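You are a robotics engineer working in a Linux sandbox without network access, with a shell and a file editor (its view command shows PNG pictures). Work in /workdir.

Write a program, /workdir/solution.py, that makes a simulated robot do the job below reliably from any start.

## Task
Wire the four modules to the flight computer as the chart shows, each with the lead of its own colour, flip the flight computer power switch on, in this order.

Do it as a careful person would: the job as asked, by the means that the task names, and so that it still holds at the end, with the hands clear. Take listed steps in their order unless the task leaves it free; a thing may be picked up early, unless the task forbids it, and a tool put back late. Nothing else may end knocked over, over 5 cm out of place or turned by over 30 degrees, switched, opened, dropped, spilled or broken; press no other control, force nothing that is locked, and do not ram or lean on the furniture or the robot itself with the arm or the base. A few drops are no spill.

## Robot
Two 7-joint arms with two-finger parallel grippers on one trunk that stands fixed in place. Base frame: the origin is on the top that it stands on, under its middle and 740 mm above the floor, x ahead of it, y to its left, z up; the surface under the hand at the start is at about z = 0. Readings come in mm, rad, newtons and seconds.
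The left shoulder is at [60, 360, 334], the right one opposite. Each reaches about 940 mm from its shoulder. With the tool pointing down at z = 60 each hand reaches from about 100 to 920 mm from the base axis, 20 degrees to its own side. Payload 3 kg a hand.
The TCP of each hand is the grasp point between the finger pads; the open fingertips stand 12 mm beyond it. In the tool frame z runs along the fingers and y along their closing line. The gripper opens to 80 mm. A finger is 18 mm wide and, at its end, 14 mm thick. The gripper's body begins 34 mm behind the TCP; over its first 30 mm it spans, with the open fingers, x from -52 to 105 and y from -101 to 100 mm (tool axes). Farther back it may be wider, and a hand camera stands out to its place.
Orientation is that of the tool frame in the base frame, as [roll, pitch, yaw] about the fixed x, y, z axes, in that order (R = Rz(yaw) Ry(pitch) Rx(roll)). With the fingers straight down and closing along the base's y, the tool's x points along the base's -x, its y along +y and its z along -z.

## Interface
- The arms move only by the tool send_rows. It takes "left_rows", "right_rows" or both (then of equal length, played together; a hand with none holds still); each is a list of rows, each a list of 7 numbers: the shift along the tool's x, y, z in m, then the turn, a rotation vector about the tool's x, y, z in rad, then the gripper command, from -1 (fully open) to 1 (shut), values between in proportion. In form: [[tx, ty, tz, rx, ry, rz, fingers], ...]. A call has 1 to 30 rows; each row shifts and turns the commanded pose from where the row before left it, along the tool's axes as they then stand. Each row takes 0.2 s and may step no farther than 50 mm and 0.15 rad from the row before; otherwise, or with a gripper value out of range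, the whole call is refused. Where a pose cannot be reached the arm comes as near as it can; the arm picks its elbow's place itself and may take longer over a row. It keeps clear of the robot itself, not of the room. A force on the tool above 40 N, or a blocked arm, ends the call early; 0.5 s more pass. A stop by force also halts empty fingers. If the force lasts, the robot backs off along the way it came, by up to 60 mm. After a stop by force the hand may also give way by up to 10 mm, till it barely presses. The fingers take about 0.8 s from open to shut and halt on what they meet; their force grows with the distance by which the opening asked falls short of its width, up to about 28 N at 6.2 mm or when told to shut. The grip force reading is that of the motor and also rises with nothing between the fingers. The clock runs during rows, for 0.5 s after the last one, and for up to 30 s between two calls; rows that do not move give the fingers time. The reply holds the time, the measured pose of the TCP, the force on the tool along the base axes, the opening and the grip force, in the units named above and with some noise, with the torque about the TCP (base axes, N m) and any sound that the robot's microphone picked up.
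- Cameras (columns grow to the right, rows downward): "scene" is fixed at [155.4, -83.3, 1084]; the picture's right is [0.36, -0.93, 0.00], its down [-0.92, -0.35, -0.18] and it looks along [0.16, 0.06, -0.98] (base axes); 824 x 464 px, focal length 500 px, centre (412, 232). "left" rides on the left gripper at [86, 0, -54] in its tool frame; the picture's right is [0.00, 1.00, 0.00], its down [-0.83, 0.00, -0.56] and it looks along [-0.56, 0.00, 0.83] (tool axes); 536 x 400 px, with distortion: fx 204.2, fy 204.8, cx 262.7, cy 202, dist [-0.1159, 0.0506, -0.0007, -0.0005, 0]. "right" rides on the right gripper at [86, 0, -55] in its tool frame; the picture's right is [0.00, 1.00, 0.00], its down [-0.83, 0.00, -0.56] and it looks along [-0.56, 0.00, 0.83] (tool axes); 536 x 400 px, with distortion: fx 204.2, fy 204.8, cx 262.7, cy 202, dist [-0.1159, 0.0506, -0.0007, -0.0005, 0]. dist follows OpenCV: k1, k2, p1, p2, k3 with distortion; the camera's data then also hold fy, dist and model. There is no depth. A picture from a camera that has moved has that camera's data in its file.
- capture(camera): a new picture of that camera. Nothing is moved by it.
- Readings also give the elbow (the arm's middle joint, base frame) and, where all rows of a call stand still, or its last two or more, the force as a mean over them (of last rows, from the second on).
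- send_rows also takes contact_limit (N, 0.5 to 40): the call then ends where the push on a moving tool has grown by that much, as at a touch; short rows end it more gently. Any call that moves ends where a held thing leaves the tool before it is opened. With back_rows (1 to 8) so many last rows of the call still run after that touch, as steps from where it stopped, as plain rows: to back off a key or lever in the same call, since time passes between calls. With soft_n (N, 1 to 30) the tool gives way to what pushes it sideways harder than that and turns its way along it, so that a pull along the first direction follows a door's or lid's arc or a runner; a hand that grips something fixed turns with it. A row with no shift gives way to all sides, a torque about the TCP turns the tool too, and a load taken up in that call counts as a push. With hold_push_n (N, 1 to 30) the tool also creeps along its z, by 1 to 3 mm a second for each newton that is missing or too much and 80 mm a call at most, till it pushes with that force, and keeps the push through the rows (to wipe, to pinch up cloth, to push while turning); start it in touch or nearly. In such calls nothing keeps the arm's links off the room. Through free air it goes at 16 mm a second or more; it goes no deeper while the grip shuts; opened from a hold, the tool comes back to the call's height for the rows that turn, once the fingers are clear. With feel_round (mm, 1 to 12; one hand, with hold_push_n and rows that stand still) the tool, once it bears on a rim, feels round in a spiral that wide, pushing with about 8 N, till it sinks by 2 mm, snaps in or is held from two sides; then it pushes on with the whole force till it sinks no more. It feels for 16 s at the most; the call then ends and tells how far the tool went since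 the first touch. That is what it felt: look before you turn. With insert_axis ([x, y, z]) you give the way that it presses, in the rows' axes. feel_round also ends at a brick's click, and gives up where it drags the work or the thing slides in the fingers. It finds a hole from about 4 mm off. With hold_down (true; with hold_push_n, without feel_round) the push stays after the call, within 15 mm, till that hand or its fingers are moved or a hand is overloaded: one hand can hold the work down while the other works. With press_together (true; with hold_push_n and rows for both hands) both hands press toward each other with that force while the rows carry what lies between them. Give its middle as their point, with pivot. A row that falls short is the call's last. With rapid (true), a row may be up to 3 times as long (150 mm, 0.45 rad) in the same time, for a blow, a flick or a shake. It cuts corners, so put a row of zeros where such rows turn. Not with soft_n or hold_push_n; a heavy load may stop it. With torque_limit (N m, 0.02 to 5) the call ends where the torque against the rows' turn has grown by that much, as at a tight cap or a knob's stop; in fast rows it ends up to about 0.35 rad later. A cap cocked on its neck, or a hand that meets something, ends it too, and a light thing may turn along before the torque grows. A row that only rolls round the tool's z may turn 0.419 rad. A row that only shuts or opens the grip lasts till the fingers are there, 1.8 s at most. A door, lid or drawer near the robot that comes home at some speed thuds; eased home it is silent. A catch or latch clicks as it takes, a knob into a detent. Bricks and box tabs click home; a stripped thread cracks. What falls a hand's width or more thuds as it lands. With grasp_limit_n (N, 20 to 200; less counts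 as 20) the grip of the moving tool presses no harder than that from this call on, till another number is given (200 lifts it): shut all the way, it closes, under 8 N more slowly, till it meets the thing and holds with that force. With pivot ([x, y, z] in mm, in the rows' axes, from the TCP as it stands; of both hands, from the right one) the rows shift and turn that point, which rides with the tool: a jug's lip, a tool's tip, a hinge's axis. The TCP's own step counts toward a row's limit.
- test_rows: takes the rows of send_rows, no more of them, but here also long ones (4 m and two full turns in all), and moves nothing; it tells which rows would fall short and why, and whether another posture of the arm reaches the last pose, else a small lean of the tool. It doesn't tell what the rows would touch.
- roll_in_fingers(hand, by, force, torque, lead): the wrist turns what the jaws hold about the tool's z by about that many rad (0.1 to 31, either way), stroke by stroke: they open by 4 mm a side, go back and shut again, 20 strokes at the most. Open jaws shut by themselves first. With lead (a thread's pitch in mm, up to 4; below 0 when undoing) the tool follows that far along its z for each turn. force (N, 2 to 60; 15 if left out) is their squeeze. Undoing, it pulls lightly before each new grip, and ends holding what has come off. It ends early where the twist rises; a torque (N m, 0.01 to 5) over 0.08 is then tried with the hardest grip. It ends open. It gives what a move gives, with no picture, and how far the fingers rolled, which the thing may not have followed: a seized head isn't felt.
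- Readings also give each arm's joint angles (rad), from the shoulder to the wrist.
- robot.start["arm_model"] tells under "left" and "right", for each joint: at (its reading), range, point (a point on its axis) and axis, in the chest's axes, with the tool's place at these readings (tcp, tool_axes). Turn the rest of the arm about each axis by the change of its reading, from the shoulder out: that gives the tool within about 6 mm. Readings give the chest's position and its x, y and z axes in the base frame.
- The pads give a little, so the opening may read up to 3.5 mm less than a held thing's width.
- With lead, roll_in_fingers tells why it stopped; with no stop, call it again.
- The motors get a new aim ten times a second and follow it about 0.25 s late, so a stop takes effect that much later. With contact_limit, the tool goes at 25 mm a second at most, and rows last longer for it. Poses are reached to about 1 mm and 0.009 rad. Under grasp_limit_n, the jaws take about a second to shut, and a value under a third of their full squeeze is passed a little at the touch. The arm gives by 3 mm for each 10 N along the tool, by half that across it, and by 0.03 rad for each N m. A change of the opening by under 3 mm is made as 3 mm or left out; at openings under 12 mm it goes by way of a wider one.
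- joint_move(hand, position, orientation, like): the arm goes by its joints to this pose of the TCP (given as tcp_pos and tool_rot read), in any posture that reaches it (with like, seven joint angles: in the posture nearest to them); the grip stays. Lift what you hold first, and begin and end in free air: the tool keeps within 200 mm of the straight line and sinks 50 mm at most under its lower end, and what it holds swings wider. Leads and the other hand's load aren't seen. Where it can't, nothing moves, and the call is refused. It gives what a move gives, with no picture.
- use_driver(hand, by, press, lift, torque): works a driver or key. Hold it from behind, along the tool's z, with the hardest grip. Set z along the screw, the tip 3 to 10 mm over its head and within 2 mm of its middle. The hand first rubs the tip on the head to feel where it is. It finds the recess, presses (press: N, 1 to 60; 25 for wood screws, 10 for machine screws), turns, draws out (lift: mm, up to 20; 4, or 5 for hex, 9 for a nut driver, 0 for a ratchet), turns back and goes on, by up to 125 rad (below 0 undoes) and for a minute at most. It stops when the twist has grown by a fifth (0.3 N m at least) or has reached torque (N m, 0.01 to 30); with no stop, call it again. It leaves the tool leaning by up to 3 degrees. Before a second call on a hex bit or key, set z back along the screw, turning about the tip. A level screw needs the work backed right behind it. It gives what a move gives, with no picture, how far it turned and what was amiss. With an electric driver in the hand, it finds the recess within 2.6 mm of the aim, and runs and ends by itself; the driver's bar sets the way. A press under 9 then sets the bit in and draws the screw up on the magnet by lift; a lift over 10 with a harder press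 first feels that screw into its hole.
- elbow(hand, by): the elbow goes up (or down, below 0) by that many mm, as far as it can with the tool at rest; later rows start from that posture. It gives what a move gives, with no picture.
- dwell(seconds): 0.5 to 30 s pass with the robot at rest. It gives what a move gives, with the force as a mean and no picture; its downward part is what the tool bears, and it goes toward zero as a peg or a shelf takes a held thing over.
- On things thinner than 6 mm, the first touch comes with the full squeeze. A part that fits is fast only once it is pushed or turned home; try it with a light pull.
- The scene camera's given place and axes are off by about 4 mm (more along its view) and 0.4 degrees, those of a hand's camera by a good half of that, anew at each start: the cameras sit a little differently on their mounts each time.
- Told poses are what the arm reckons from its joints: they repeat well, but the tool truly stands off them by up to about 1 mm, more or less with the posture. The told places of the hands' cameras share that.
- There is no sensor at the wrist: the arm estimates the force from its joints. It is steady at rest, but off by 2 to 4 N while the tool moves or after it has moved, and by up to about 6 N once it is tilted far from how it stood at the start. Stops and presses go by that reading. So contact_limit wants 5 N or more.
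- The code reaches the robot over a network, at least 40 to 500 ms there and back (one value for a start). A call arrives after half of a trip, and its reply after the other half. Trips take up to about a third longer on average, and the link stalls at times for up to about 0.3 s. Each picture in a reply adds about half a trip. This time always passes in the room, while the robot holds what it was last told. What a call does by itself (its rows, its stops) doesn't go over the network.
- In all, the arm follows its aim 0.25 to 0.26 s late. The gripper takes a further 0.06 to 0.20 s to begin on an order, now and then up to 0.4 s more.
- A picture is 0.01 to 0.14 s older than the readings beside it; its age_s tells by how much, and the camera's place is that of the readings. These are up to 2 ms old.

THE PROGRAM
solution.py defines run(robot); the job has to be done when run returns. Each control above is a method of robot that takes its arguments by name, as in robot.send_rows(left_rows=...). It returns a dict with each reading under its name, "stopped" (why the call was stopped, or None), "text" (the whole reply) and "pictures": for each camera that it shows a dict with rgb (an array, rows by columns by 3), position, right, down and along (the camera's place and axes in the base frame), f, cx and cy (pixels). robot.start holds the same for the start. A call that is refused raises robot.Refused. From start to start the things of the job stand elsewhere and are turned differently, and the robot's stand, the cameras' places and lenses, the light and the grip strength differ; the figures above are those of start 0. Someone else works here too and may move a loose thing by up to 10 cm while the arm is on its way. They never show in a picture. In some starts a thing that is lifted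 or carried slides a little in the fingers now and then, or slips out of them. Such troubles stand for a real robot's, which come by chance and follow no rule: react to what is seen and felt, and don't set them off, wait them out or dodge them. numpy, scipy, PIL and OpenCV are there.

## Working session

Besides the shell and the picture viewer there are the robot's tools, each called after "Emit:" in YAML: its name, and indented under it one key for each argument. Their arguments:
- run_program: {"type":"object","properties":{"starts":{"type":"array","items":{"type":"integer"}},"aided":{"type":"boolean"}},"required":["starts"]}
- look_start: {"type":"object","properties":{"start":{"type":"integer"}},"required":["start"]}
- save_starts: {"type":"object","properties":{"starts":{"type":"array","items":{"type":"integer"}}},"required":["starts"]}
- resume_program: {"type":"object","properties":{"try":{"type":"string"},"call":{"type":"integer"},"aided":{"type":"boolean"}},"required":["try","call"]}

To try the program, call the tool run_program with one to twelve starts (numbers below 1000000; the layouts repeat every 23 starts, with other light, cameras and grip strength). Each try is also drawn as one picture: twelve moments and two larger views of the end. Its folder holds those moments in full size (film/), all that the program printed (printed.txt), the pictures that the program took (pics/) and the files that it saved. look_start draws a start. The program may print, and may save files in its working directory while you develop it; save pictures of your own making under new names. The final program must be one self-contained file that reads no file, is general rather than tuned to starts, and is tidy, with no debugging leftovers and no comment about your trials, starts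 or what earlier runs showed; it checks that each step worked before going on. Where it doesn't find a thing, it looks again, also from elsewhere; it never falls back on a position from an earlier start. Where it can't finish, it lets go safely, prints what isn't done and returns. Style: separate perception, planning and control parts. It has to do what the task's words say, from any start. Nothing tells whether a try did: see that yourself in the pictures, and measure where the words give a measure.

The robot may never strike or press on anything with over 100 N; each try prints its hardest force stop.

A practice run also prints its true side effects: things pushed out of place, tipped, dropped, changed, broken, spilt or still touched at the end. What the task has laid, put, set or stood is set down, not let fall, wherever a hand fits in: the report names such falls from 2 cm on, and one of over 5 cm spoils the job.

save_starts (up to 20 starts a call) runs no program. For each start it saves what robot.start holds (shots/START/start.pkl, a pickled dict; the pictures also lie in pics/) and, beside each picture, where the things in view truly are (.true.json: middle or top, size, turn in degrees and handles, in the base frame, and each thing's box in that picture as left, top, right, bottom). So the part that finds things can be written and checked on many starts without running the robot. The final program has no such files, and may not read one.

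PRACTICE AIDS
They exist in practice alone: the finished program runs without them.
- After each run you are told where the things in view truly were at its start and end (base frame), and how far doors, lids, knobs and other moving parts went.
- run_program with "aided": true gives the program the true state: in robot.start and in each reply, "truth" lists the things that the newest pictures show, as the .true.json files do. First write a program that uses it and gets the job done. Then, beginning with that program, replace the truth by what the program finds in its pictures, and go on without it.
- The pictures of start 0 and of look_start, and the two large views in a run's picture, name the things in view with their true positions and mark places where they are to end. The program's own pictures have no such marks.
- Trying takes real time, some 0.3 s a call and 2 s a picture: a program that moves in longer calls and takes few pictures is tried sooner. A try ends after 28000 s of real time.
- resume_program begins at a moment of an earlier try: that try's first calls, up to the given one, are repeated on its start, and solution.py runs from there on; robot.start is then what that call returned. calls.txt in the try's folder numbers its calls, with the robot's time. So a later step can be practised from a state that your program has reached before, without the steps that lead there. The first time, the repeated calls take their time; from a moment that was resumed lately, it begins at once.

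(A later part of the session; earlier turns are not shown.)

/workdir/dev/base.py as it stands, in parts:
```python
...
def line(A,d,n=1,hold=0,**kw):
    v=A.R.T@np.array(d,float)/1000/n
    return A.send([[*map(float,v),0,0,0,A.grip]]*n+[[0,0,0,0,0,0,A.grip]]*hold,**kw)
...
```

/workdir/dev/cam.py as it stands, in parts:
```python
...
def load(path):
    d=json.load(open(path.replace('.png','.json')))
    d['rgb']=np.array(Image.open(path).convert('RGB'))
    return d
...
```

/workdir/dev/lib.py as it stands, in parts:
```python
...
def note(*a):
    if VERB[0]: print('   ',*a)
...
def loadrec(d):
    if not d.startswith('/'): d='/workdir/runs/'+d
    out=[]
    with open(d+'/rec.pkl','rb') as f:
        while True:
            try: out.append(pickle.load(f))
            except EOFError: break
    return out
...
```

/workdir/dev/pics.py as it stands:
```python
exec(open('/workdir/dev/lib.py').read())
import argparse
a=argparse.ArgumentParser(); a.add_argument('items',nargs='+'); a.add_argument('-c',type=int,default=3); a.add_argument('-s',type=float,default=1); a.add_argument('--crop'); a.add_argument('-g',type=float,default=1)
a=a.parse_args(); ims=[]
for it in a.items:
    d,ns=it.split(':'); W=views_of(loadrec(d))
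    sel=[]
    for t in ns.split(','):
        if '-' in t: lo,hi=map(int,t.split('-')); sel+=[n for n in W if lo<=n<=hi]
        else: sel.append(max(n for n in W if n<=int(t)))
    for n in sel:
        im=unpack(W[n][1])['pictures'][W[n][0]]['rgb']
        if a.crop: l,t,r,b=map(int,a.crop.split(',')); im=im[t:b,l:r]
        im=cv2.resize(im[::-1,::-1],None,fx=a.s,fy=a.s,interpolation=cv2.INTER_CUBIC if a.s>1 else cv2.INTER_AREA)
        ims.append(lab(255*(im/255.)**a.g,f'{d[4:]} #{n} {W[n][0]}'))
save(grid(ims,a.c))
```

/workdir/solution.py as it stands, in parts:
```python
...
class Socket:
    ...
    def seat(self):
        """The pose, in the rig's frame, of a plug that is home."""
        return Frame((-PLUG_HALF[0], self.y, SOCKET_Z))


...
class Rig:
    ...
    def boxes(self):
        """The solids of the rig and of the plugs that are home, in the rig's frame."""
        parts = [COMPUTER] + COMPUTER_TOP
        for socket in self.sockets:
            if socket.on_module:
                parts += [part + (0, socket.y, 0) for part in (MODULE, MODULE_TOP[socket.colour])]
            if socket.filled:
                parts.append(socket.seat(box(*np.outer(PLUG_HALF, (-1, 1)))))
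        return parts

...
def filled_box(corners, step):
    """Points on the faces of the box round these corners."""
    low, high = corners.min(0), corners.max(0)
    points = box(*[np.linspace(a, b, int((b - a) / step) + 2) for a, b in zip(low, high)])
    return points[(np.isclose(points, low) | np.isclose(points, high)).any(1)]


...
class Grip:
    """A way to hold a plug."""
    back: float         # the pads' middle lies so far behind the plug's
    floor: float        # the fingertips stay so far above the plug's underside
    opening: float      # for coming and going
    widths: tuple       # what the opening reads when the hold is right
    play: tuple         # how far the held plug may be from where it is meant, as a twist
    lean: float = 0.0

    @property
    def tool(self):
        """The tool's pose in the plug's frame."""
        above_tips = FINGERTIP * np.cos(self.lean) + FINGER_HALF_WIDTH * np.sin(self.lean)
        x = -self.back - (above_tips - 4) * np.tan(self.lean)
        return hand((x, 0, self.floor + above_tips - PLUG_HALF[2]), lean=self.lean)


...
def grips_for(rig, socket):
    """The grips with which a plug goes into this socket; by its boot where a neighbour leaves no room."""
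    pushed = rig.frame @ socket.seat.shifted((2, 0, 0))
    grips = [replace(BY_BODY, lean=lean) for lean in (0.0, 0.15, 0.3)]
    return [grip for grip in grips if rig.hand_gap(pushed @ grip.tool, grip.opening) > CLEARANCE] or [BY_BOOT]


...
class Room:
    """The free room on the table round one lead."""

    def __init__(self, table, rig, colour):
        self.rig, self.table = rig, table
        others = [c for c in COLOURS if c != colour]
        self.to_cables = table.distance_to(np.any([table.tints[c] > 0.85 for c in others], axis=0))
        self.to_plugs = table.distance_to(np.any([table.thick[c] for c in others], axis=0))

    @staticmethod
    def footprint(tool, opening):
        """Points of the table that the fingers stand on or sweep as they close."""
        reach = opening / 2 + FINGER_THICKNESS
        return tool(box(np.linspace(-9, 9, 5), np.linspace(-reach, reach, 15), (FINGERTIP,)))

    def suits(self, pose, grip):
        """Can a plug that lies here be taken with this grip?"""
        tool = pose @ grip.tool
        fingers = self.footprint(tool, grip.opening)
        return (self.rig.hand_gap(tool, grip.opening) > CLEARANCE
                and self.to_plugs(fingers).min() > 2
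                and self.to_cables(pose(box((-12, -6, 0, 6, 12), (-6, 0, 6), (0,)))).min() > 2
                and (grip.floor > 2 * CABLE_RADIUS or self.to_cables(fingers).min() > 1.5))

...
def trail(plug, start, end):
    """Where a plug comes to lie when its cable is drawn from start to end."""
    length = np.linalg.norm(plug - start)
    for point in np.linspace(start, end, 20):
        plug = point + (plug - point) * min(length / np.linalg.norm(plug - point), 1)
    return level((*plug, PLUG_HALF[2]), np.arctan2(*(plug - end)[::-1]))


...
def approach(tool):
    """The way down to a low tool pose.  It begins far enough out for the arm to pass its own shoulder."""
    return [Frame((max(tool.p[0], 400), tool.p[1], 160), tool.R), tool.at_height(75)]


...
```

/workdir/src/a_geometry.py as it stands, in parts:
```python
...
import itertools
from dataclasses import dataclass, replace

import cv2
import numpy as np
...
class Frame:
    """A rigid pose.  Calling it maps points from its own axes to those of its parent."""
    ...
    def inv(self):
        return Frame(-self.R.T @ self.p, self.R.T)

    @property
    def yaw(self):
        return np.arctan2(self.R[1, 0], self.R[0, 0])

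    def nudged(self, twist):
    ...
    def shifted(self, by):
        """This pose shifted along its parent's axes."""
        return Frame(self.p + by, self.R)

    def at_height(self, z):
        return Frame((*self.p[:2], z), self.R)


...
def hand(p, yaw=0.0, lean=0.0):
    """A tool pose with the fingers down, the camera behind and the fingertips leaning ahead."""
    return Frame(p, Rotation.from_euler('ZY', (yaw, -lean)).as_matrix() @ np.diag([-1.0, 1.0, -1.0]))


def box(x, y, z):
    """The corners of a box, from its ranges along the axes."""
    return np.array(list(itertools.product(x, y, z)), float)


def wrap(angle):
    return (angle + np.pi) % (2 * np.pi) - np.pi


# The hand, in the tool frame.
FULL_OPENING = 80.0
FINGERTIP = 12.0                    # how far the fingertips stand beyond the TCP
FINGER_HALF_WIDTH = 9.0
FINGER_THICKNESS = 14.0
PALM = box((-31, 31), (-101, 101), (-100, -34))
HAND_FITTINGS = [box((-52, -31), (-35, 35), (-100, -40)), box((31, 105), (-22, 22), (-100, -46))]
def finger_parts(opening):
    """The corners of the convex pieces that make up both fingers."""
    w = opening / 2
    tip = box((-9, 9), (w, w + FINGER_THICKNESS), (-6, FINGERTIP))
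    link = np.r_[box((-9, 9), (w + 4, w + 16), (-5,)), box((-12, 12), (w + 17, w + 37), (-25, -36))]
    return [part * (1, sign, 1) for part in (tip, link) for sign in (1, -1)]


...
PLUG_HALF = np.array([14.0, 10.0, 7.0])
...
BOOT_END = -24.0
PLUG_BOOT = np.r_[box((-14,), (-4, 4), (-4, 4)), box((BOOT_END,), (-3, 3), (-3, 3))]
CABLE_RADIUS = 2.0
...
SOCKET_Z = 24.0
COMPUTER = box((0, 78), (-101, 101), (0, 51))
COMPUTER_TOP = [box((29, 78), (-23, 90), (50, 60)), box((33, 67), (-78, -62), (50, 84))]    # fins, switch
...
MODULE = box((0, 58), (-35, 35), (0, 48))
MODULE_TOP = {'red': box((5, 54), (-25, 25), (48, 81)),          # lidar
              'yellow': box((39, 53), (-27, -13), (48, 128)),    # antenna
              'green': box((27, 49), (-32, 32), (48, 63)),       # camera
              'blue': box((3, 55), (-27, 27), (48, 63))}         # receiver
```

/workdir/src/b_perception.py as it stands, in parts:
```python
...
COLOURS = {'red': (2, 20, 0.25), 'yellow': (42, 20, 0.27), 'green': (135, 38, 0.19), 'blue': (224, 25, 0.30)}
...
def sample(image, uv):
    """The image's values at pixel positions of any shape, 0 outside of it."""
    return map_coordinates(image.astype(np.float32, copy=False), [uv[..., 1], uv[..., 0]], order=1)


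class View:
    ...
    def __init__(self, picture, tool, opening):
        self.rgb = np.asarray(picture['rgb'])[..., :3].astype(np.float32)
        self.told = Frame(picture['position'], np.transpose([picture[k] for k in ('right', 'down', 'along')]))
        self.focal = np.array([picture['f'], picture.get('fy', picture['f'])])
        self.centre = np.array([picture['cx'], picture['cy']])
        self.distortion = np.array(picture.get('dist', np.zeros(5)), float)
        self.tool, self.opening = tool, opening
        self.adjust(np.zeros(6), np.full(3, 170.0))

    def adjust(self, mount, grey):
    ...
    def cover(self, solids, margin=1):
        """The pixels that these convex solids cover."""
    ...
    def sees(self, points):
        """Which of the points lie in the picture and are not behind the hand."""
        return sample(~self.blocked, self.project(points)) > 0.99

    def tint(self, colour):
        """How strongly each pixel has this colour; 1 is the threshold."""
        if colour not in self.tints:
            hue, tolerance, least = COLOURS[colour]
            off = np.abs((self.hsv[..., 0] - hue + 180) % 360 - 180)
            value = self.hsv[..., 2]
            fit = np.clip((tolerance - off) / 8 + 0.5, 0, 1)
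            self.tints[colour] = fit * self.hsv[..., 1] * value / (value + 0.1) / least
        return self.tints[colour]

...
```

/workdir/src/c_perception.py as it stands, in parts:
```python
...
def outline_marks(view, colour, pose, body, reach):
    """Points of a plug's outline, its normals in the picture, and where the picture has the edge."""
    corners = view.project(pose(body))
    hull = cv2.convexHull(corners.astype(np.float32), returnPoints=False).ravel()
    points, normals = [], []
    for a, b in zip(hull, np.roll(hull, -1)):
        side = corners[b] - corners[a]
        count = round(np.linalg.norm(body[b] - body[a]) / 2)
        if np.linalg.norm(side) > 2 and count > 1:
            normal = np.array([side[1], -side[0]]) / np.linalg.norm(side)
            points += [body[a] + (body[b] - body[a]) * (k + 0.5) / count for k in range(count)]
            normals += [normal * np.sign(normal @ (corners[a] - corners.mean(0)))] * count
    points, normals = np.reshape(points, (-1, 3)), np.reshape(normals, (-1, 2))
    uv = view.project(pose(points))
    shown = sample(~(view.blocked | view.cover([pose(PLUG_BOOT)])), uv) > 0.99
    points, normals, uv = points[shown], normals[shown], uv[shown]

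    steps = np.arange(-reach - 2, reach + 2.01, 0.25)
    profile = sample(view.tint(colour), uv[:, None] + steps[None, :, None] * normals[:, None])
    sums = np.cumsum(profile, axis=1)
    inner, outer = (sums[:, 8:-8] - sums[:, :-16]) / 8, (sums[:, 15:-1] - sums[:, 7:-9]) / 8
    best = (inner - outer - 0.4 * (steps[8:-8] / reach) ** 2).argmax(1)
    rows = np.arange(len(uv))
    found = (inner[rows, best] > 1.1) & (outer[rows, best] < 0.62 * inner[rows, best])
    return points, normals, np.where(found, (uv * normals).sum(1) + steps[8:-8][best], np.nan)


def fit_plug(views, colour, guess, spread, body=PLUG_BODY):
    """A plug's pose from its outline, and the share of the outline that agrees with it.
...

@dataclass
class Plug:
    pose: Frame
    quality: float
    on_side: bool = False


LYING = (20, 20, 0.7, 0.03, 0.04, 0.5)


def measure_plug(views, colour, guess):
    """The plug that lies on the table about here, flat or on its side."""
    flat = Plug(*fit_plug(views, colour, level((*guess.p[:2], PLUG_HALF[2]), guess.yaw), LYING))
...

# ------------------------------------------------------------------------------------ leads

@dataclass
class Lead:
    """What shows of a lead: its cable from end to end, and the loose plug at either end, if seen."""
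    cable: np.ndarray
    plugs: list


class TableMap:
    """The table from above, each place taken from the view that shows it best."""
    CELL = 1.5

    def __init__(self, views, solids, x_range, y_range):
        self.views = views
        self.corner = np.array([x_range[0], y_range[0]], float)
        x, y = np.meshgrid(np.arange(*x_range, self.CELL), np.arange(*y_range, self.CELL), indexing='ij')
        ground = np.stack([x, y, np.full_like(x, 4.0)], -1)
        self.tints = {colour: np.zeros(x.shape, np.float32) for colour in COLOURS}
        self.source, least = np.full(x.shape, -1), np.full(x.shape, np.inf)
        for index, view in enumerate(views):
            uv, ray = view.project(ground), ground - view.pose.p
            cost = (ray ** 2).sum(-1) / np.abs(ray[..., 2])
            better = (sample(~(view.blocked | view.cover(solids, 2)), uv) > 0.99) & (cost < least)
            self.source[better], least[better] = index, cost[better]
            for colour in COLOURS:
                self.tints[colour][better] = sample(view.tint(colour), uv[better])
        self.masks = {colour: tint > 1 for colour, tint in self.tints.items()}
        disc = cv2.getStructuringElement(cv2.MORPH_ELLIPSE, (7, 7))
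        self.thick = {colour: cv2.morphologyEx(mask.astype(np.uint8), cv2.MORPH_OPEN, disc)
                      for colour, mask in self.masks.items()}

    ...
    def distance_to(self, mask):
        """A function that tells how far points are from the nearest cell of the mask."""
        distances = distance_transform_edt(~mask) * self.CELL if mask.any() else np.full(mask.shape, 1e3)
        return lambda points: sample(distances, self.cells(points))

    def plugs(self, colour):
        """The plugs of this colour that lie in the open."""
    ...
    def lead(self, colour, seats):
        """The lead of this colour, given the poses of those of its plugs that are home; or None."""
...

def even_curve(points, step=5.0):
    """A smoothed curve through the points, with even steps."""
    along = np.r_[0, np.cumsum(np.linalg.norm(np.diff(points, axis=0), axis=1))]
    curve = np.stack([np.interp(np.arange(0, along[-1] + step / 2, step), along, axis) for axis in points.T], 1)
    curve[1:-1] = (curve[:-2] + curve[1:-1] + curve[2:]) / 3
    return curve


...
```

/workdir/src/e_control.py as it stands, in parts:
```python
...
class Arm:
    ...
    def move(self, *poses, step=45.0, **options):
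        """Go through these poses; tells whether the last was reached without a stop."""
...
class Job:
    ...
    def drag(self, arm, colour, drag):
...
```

```bash
cd /workdir && python3 - <<'E'
exec(open('/workdir/dev/lib.py').read())
rec=loadrec('017_start3')
print([t for t in rec[125][2]['truth']][:3])
print(rec[125][2]['text'][:300])
for k in range(23):
    s=pickle.load(open(f'shots/{k}/start.pkl','rb')); print(k,s['chest position'],s['arm_model']['right']['point'][0],end='; ')
E
python3 dev/pics.py 017_start3:84,85,90,242,249,251 -c 3
```

```text
[{'name': 'data lead', 'centre': [331.0, 135.0, 15.0], 'corners': [[396.0, 305.0, 21.0], [317.0, -38.0, 38.0], [341.0, -49.0, 44.0], [419.0, 310.0, 24.0]], 'top_z': 44.0}, {'name': 'plug', 'centre': [440.0, 310.0, 24.0], 'size': [20.0, 14.0, 47.0], 'yaw': -90.0, 'tilt': 90, 'foot_top_z': [17.0, 31.0]}, {'name': 'plug', 'centre': [363.0, -49.0, 44.0], 'size': [20.0, 14.0, 47.0], 'yaw': -90.0, 'tilt': 90, 'foot_top_z': [37.0, 51.0]}]
taken
0 [-0.0, 0.2, 334.0] [60.0, -360.0, 0.0]; 1 [-0.1, 0.0, 333.9] [60.0, -360.0, 0.0]; 2 [-0.0, -0.1, 333.9] [60.0, -360.0, 0.0]; 3 [-0.1, -0.0, 334.0] [60.0, -360.0, 0.0]; 4 [-0.2, -0.1, 334.0] [60.0, -360.0, 0.0]; 5 [-0.0, -0.1, 334.0] [60.0, -360.0, 0.0]; 6 [-0.0, 0.0, 333.8] [60.0, -360.0, 0.0]; 7 [0.1, 0.1, 333.9] [60.0, -360.0, 0.0]; 8 [-0.2, -0.0, 334.0] [60.0, -360.0, 0.0]; 9 [-0.0, -0.0, 334.0] [60.0, -360.0, 0.0]; 10 [-0.0, -0.1, 333.9] [60.0, -360.0, 0.0]; 11 [0.2, -0.0, 334.0] [60.0, -360.0, 0.0]; 12 [-0.0, 0.0, 334.1] [60.0, -360.0, 0.0]; 13 [-0.0, 0.1, 334.0] [60.0, -360.0, 0.0]; 14 [-0.1, 0.0, 334.1] [60.0, -360.0, 0.0]; 15 [-0.1, -0.1, 334.0] [60.0, -360.0, 0.0]; 16 [0.0, 0.0, 333.9] [60.0, -360.0, 0.0]; 17 [-0.1, 0.1, 333.8] [60.0, -360.0, 0.0]; 18 [0.0, -0.1, 334.0] [60.0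, -360.0, 0.0]; 19 [0.0, 0.0, 333.9] [60.0, -360.0, 0.0]; 20 [-0.2, -0.0, 334.1] [60.0, -360.0, 0.0]; 21 [-0.0, -0.1, 333.9] [60.0, -360.0, 0.0]; 22 [0.3, 0.1, 334.3] [60.0, -360.0, 0.0]; 
```

View /workdir/v/a.png

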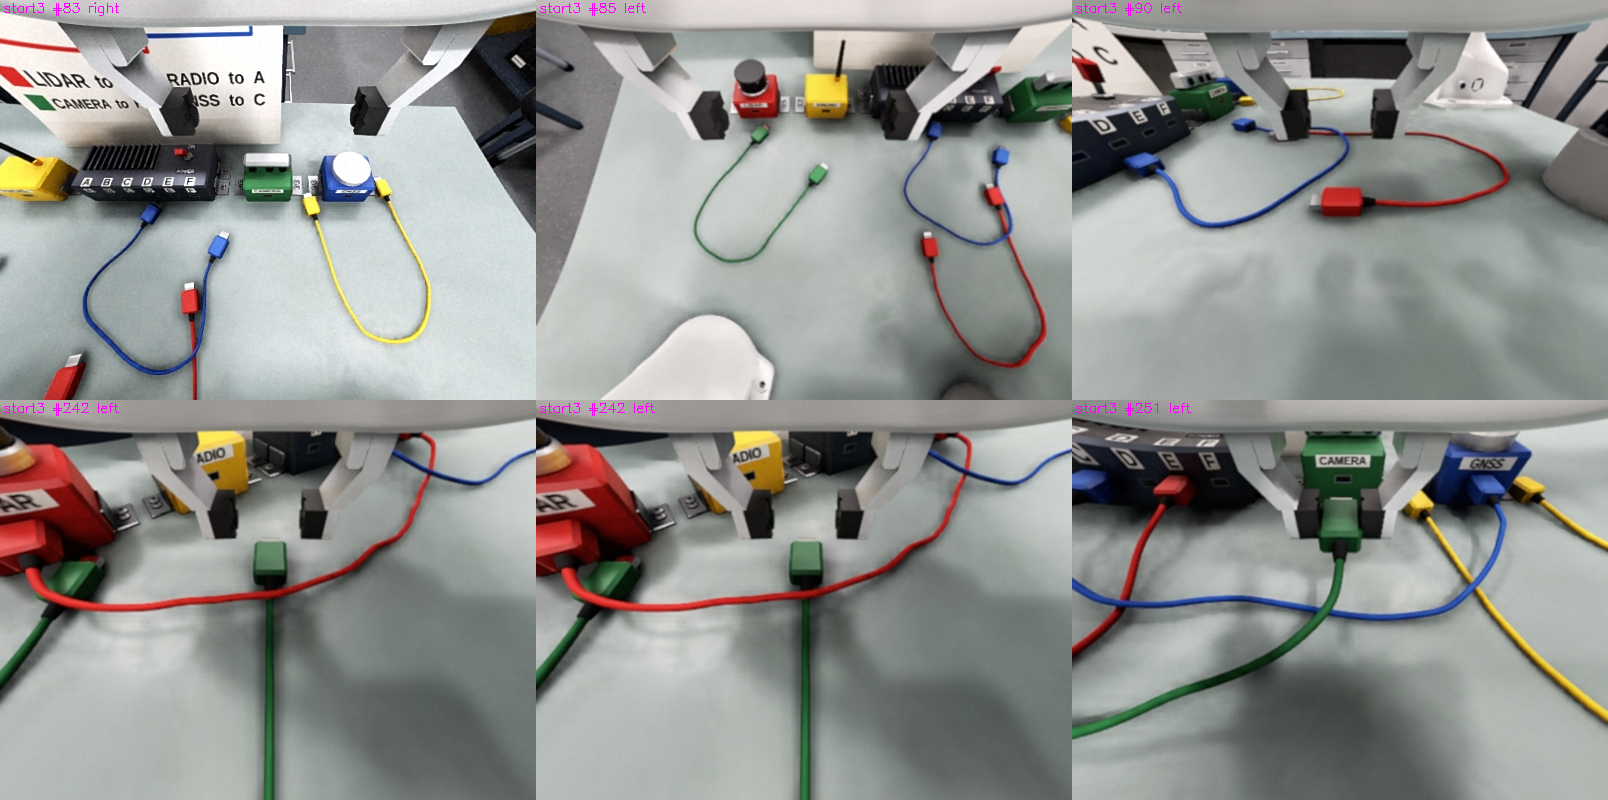

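```bash
cd /workdir && cp -r src src_v1 && python3 - <<'E'
import re
p='src/a_geometry.py'; s=open(p).read()
s=s.replace("""    def yaw(self):
        return np.arctan2(self.R[1, 0], self.R[0, 0])
""","""    def yaw(self):
        return np.arctan2(-self.R[0, 1], self.R[1, 1])
""")
s=s.replace("""# The hand, in the tool frame.
""","""# The left arm; the right one is its mirror image.
SHOULDER = np.array([60.0, 360.0, 334.0])
WRIST_BEHIND, WRIST_INWARD = 207.0, 88.0    # from the TCP along the tool, and from there toward the shoulder
EASY_REACH = (255.0, 640.0)                 # from the shoulder to the wrist

# The hand, in the tool frame.
""")
open(p,'w').write(s)

p='src/b_perception.py'; s=open(p).read()
s=s.replace("""        self.tool, self.opening = tool, opening
""","""        self.tool, self.opening = tool, opening
        self.modules = {}           # the solid of each colour against which a plug's edge is lost
""")
s=s.replace("""    def tint(self, colour):
""","""    def margin(self, uv):
        \"\"\"How far these pixel positions lie inside the picture.\"\"\"
        return np.minimum(uv, np.array(self.rgb.shape[1::-1]) - uv).min(-1)

    def tint(self, colour):
""")
open(p,'w').write(s)

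p='src/c_perception.py'; s=open(p).read()
s=s.replace("""    shown = sample(~(view.blocked | view.cover([pose(PLUG_BOOT)])), uv) > 0.99
""","""    shown = sample(~(view.blocked | view.cover([pose(PLUG_BOOT)] + view.modules.get(colour, []))), uv) > 0.99
""")
s=s.replace("""            cost = (ray ** 2).sum(-1) / np.abs(ray[..., 2])
""","""            cost = (ray ** 2).sum(-1) / np.abs(ray[..., 2]) * np.interp(view.margin(uv), (20, 50), (3, 1))
""")
s=s.replace('''# ------------------------------------------------------------------------------------ leads
''','''def sits_at(views, colour, seat):
    """Does a plug of this colour sit at this pose, in the view that shows the place best?"""
    views = [view for view in views if view.sees(seat(box((-30, -5), (-12, 12), (0,)))).all()]
    if not views:
        return False
    view = min(views, key=lambda view: np.linalg.norm(view.pose.p - seat.p))
    pose, quality = fit_plug([view], colour, seat, (3, 1, 0.5, 0.03, 0.03, 0.08))
    note('sits', colour, seat.p.round(), seat.inv(pose.p), quality)
    return quality > 0.5 and np.linalg.norm(pose.p - seat.p) < 4


# ------------------------------------------------------------------------------------ leads
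''')
open(p,'w').write(s)
E
cat > src/d_planning.py <<'E'


# =============================================================================================
# Planning
# =============================================================================================

CARRY_Z = 58.0          # the hand's height with a plug: over the leads, yet a short way to fall
CARRY_LEAN = -0.2       # so the camera sees the held plug against the table
STAND_OFF = 100.0       # how far before the rig a plug is carried
CLEARANCE = 4.0         # the least gap between the hand and the rig
CABLE_LENGTH = 420.0


@dataclass
class Socket:
    name: str
    colour: str
    y: float
    on_module: bool
    filled: bool = False

    @property
    def seat(self):
        """The pose, in the rig's frame, of a plug that is home."""
        return Frame((-PLUG_HALF[0], self.y, SOCKET_Z))


def filled_box(corners, step):
    """Points on the faces of the box round these corners."""
    low, high = corners.min(0), corners.max(0)
    points = box(*[np.linspace(a, b, int((b - a) / step) + 2) for a, b in zip(low, high)])
    return points[(np.isclose(points, low) | np.isclose(points, high)).any(1)]


@lru_cache
def hand_points(opening):
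    fingers = finger_parts(opening)
    return np.concatenate([filled_box(part, 10) for part in [PALM] + HAND_FITTINGS]
                          + [filled_box(tip, 5) for tip in fingers[:2]] + fingers)


@dataclass
class Rig:
    frame: Frame
    sockets: list

    def pair(self, colour):
        return sorted((socket for socket in self.sockets if socket.colour == colour), key=lambda socket: socket.y)

    def span(self, colour):
        return np.ptp([socket.y for socket in self.pair(colour)])

    def seats(self, colour):
        """The poses of the plugs of this colour that are home."""
        return [self.frame @ socket.seat for socket in self.pair(colour) if socket.filled]

    def unwired(self):
        """The colours still to be wired.  Slack leads go first: later ones cannot pull them taut."""
        return sorted((colour for colour in COLOURS if len(self.seats(colour)) < 2), key=self.span)

    def depth(self, point):
        """How far a point lies beyond the rig's front line."""
        return self.frame.inv((*point[:2], 0))[0]

    def boxes(self):
        """The solids of the rig and of the plugs that are home, in the rig's frame."""
        parts = [COMPUTER] + COMPUTER_TOP
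        for socket in self.sockets:
            if socket.on_module:
                parts += [part + (0, socket.y, 0) for part in (MODULE, MODULE_TOP[socket.colour])]
            if socket.filled:
                parts.append(socket.seat(box(*np.outer(PLUG_HALF, (-1, 1)))))
        return parts

    def solids(self):
        return [self.frame(part) for part in self.boxes()]

    def modules(self):
        return {s.colour: [self.frame(MODULE + (0, s.y, 0))] for s in self.sockets if s.on_module}

    def clears(self, tools, opening, gap=CLEARANCE):
        """Does the hand keep clear of the rig at all of these poses?"""
        points = self.frame.inv(np.concatenate([tool(hand_points(opening)) for tool in tools]))
        points = points[points[:, 0] > -2 * PLUG_HALF[0] - gap]
        outside = [np.maximum(part.min(0) - points, points - part.max(0)) for part in self.boxes()]
        return bool((np.linalg.norm(np.maximum(outside, 0), axis=-1) > gap).all())


def strain(sign, tools):
    """The cost of leaving the easy reach of the left (1) or right (-1) arm on the way through these poses."""
    wrists = np.array([tool((0, 0, -WRIST_BEHIND)) for tool in tools]) - SHOULDER * (1, sign, 1)
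    wrists = np.concatenate([wrists[:1], *np.linspace(wrists[:-1], wrists[1:], 8)])
    reach = np.hypot(np.hypot(wrists[:, 0], wrists[:, 1]) - WRIST_INWARD, wrists[:, 2])
    excess = max(EASY_REACH[0] - reach.min(), reach.max() - EASY_REACH[1], 0)
    return 1.5 * excess + 10 * max(excess - 33, 0)


def approach(tool):
    """The way down to a low tool pose.  It begins far enough out for the arm to pass its own shoulder."""
    x, y = tool.p[:2]
    return [hand((max(x, 400), y, 160), tool.yaw), hand((x, y, 75), tool.yaw, CARRY_LEAN / 2)]


def carry_path(rig, tool, y):
    """The way of the hand from a plug that it has taken to the place before the rig at y."""
    lifted = tool.at_height(CARRY_Z)
    back = lifted.shifted(rig.frame.R[:, 0] * min(-STAND_OFF - rig.depth(tool.p), 0))
    return [lifted, hand(back.p, tool.yaw, CARRY_LEAN), rig.frame @ hand((-STAND_OFF, y, CARRY_Z), lean=CARRY_LEAN)]


@dataclass
class Grip:
    """A way to hold a plug."""
    back: float         # the pads' middle lies so far behind the plug's
    floor: float        # the fingertips stay so far above the plug's underside
    opening: float      # for coming and going
    widths: tuple       # what the opening reads when the hold is right
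    play: tuple         # how far the held plug may be from where it is meant, as a twist
    lean: float = 0.0

    @property
    def tool(self):
        """The tool's pose in the plug's frame."""
        above_tips = FINGERTIP * np.cos(self.lean) + FINGER_HALF_WIDTH * abs(np.sin(self.lean))
        x = -self.back - (above_tips - 4) * np.tan(self.lean)
        return hand((x, 0, self.floor + above_tips - PLUG_HALF[2]), lean=self.lean)


BY_BODY = Grip(8.0, 5.2, 31.0, (17.5, 20.3), (2.0, 0.5, 1.2, 0.01, 0.04, 0.02))
BY_BOOT = Grip(24.3, 2.8, 17.0, (3.8, 7.6), (2.0, 1.0, 1.0, 0.04, 0.05, 0.06))


def body_grips(*leans):
    return [replace(BY_BODY, lean=lean) for lean in leans]


def grips_for(rig, socket):
    """The grips with which a plug goes into this socket; by its boot where a neighbour leaves no room."""
    pushed = rig.frame @ socket.seat.shifted((2, 0, 0))
    return [grip for grip in body_grips(0, 0.12, 0.24) if rig.clears([pushed @ grip.tool], grip.opening)] or [BY_BOOT]


class Room:
    """The free room on the table round one lead."""

    def __init__(self, table, rig, colour):
        self.rig, self.colour = rig, colour
        others = [c for c in COLOURS if c != colour]
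        self.to_cables = table.distance_to(np.any([table.tints[c] > 0.85 for c in others], axis=0))
        self.to_plugs = table.distance_to(np.any([table.thick[c] for c in others], axis=0))

    @staticmethod
    def footprint(tool, opening):
        """Points of the table that the fingers stand on or sweep as they close."""
        reach = opening / 2 + FINGER_THICKNESS
        return tool(box(np.linspace(-9, 9, 5), np.linspace(-reach, reach, 15), (FINGERTIP,)))

    def suits(self, pose, grip):
        """Can a plug that lies here be taken with this grip?"""
        tool = pose @ grip.tool
        fingers = self.footprint(tool, grip.opening)
        return (self.to_plugs(fingers).min() > 2
                and self.to_cables(pose(box((-12, -6, 0, 6, 12), (-6, 0, 6), (0,)))).min() > 2
                and (grip.floor > 2 * CABLE_RADIUS or self.to_cables(fingers).min() > 1.5)
                and self.rig.clears([tool, approach(tool)[-1]], grip.opening))

    def crowding(self, pose):
        """The cost of a plug's lying here: 0 with room all round."""
        tool = pose @ BY_BODY.tool
        points = np.r_[self.footprint(tool, BY_BODY.opening), pose(box((-30, 22), (-8, 8), (0,)))]
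        palm = self.rig.frame.inv(tool(PALM))[:, 0].max()
        return (3 * max(12 - self.to_cables(points).min(), 0) + 4 * max(18 - self.to_plugs(points).min(), 0)
                + 4 * max(palm + 22, 0))

    def within_tether(self, point, used=0.0):
        """Does the cable, less a used length, reach this point from the plug that is home?"""
        return all(np.linalg.norm(point[:2] - seat((BOOT_END, 0, 0))[:2]) < CABLE_LENGTH - used
                   for seat in self.rig.seats(self.colour))

    def spot(self, socket):
        """A free place near this socket to set a plug down, from where an arm can put it in."""
        frame, grip = self.rig.frame, grips_for(self.rig, socket)[0]
        spots = [frame @ Frame((x, socket.y + y, PLUG_HALF[2]))
                 for x in np.arange(-200, -65, 12) for y in np.arange(-144, 145, 12)]

        def cost(spot):
            tools = [spot @ grip.tool, approach(spot @ grip.tool)[-1], frame @ socket.seat @ grip.tool]
            return (self.crowding(spot) + 0.25 * np.linalg.norm(spot.p - frame((-90, socket.y, 0)))
                    + min(strain(sign, tools) for sign in (1, -1)) + 1e3 * (not self.within_tether(spot.p, 50)))

        return min(spots, key=cost)


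@dataclass
class Carry:
    """Take a plug and put it into a socket; with no socket, or failing that, set it down on a spot."""
    cost: float
    sign: int
    tools: list
    start: Frame
    grip: Grip
    socket: Socket
    spot: Frame


@dataclass
class Drag:
    """Pinch a cable and draw it along, and its plug with it."""
    cost: float
    sign: int
    tools: list
    start: Frame
    end: Frame


def pairings(rig, lead, colour):
    """The ends of the lead with the sockets that they may go into next, and the cost of each choice."""
    sockets = rig.pair(colour)
    if rig.seats(colour):
        return [(1, socket, 0.0) for socket in sockets if not socket.filled]
    ends = np.c_[lead.cable[[0, -1]], (0, 0)]
    slack = rig.span(colour) < CABLE_LENGTH / 2
    choices = []
    for rank, end in enumerate(np.argsort(rig.frame.inv(ends)[:, 1])):
        for place, socket in enumerate(sockets):
            towed = np.linalg.norm(ends[1 - end] - rig.frame((-STAND_OFF, socket.y, 0))) - 0.9 * CABLE_LENGTH
            if slack or rank == place:
                choices.append((end, socket, 0.5 * max(towed, 0) + 20 * (rank != place)))
    return choices


def plan_carries(room, plug, socket, cost):
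    """The ways to bring a plug that lies in the open to its socket, or else to a better place."""
    rig, pose, spot = room.rig, plug.level, room.spot(socket)
    choices = [(grip, socket) for grip in grips_for(rig, socket)] + [(grip, None) for grip in body_grips(0, 0.24, -0.3)]
    for grip, goal in choices:
        if not room.suits(pose, grip):
            continue
        tool = pose @ grip.tool
        tools = approach(tool) + [tool] + carry_path(rig, tool, socket.y)
        if goal:
            tools += [rig.frame @ socket.seat.shifted((x, 0, 0)) @ grip.tool for x in (-25, 0)]
        else:
            tools[-1:] = [spot.at_height(CARRY_Z - 10) @ grip.tool, spot @ grip.tool]
        for sign in (1, -1):
            total = cost + 100 * (goal is None) + 30 * abs(grip.lean) + strain(sign, tools) - 0.01 * sign * socket.y
            yield Carry(total, sign, tools, pose, grip, goal, spot)


PINCH_OPENING = 18.0
PINCH_Z = FINGERTIP + 0.6
DRAG_Z = 34.0


def trail(plug, start, end):
    """Where a plug comes to lie when its cable is drawn from start to end."""
    length = np.linalg.norm(plug - start)
    for point in np.linspace(start, end, 20):
        plug = point + (plug - point) * min(length / np.linalg.norm(plug - point), 1)
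    return level((*plug, PLUG_HALF[2]), np.arctan2(*(plug - end)[::-1]))


def plan_pinches(room, cable):
    """The best places to pinch the cable near its start: their cost, length along the cable and tool pose."""
    pinches = []
    for k in range(3, min(len(cable) - 6, 50)):
        heading = np.arctan2(*(cable[k - 2] - cable[k + 2])[::-1])
        rest = np.r_[cable[:max(k - 6, 0)], cable[k + 7:]]
        choices = []
        for turn in (0, -0.35, 0.35, np.pi, np.pi - 0.35, np.pi + 0.35):
            tool = hand((*cable[k], PINCH_Z), heading + turn)
            fingers = room.footprint(tool, PINCH_OPENING)
            free = min(room.to_cables(fingers).min(), cdist(fingers[:, :2], rest).min() - CABLE_RADIUS)
            if abs(tool.yaw) < 2.0 and free > 2 and room.rig.clears([tool], PINCH_OPENING, CLEARANCE + 3):
                cost = 1.5 * CABLE_STEP * k / 5 + 12 * abs(np.sin(turn)) + 3 * max(8 - free, 0) + 3 * abs(tool.yaw)
                choices.append((cost, CABLE_STEP * k, tool))
        if choices:
            pinches.append(min(choices, key=lambda pinch: pinch[0]))
    return sorted(pinches, key=lambda pinch: pinch[0])[:24:3]


def plan_drags(room, lead, end):
    """The ways to draw a plug into the open by its cable."""
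    rig, plug = room.rig, lead.plug_place(end)
    for cost, length, tool in plan_pinches(room, lead.cable if end == 0 else lead.cable[::-1]):
        start = tool.p[:2]
        back = np.arctan2(*(start - plug)[::-1])
        turns = np.arange(-20, 21, 20) if rig.depth(plug) > -15 else np.arange(-120, 121, 20)
        goals = []
        for turn, way in itertools.product(np.radians(turns), range(40, 221, 20)):
            goal = start + way * np.array([np.cos(back + turn), np.sin(back + turn)])
            if rig.depth(goal) < -270 or not room.within_tether(goal, length + 20):
                continue
            lies = trail(plug, start, goal)
            last = hand((*goal, DRAG_Z), tool.yaw + np.clip(wrap(lies.yaw - back - np.pi), -0.8, 0.8))
            if rig.depth(goal) < -110 or rig.clears([last.at_height(PINCH_Z)], PINCH_OPENING):
                goals.append((0.15 * way + 12 * wrap(lies.yaw - rig.frame.yaw) ** 2 + room.crowding(lies)
                              + 2 * max(30 - np.linalg.norm(lies.p[:2] - plug), 0), last))
        for sign in (1, -1):
            drags = []
            for extra, last in sorted(goals, key=lambda goal: goal[0])[:30]:
                tools = approach(tool) + [tool, tool.at_height(DRAG_Z), last, approach(last)[-1]]
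                drags.append(Drag(170 + cost + extra + strain(sign, tools), sign, tools, tool, last))
            yield from sorted(drags, key=lambda drag: drag.cost)[:1]


def plan_moves(room, lead, done):
    """All moves that bring this lead on, the best first.  What was done from the same place before ranks lower."""
    rig = room.rig
    choices = pairings(rig, lead, room.colour)
    ends = {end for end, _, _ in choices}
    caught = {end for end in ends if rig.depth(lead.plug_place(end)) > -15}
    moves = [move for end in caught or ends for move in plan_drags(room, lead, end)]
    for end, socket, cost in choices:
        if lead.plugs[end] and not lead.plugs[end].on_side:
            moves += plan_carries(room, lead.plugs[end], socket, cost + 400 * bool(caught))

    def rank(move):
        repeats = sum(type(old) is type(move) and np.linalg.norm(old.start.p - move.start.p) < 8 for old in done)
        return move.cost + 200 * repeats

    return sorted(moves, key=rank)
E
python3 - <<'E'
p='/workdir/src/a_geometry.py'; s=open(p).read()
s=s.replace("from dataclasses import dataclass, replace\n","from dataclasses import dataclass, replace\nfrom functools import lru_cache\n")
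open(p,'w').write(s)
p='/workdir/src/c_perception.py'; s=open(p).read()
s=s.replace("""    on_side: bool = False

""","""    on_side: bool = False

    @property
    def level(self):
        \"\"\"Its pose, taken as flat on the table.\"\"\"
        return level((*self.pose.p[:2], PLUG_HALF[2]), self.pose.yaw)

""",1)
s=s.replace("""@dataclass
class Lead:""","""CABLE_STEP = 5.0


@dataclass
class Lead:""")
s=s.replace("""    plugs: list

""","""    plugs: list

    def plug_place(self, end):
        \"\"\"Where the plug at this end is, or must be if it is hidden.\"\"\"
        if self.plugs[end]:
            return self.plugs[end].pose.p[:2]
        tip, inner = self.cable[[0, 3] if end == 0 else [-1, -4]]
        return tip + 35 * (tip - inner) / np.linalg.norm(tip - inner)

""",1)
s=s.replace("def even_curve(points, step=5.0):","def even_curve(points, step=CABLE_STEP):")
open(p,'w').write(s)
E
```

```text
(no output)
```

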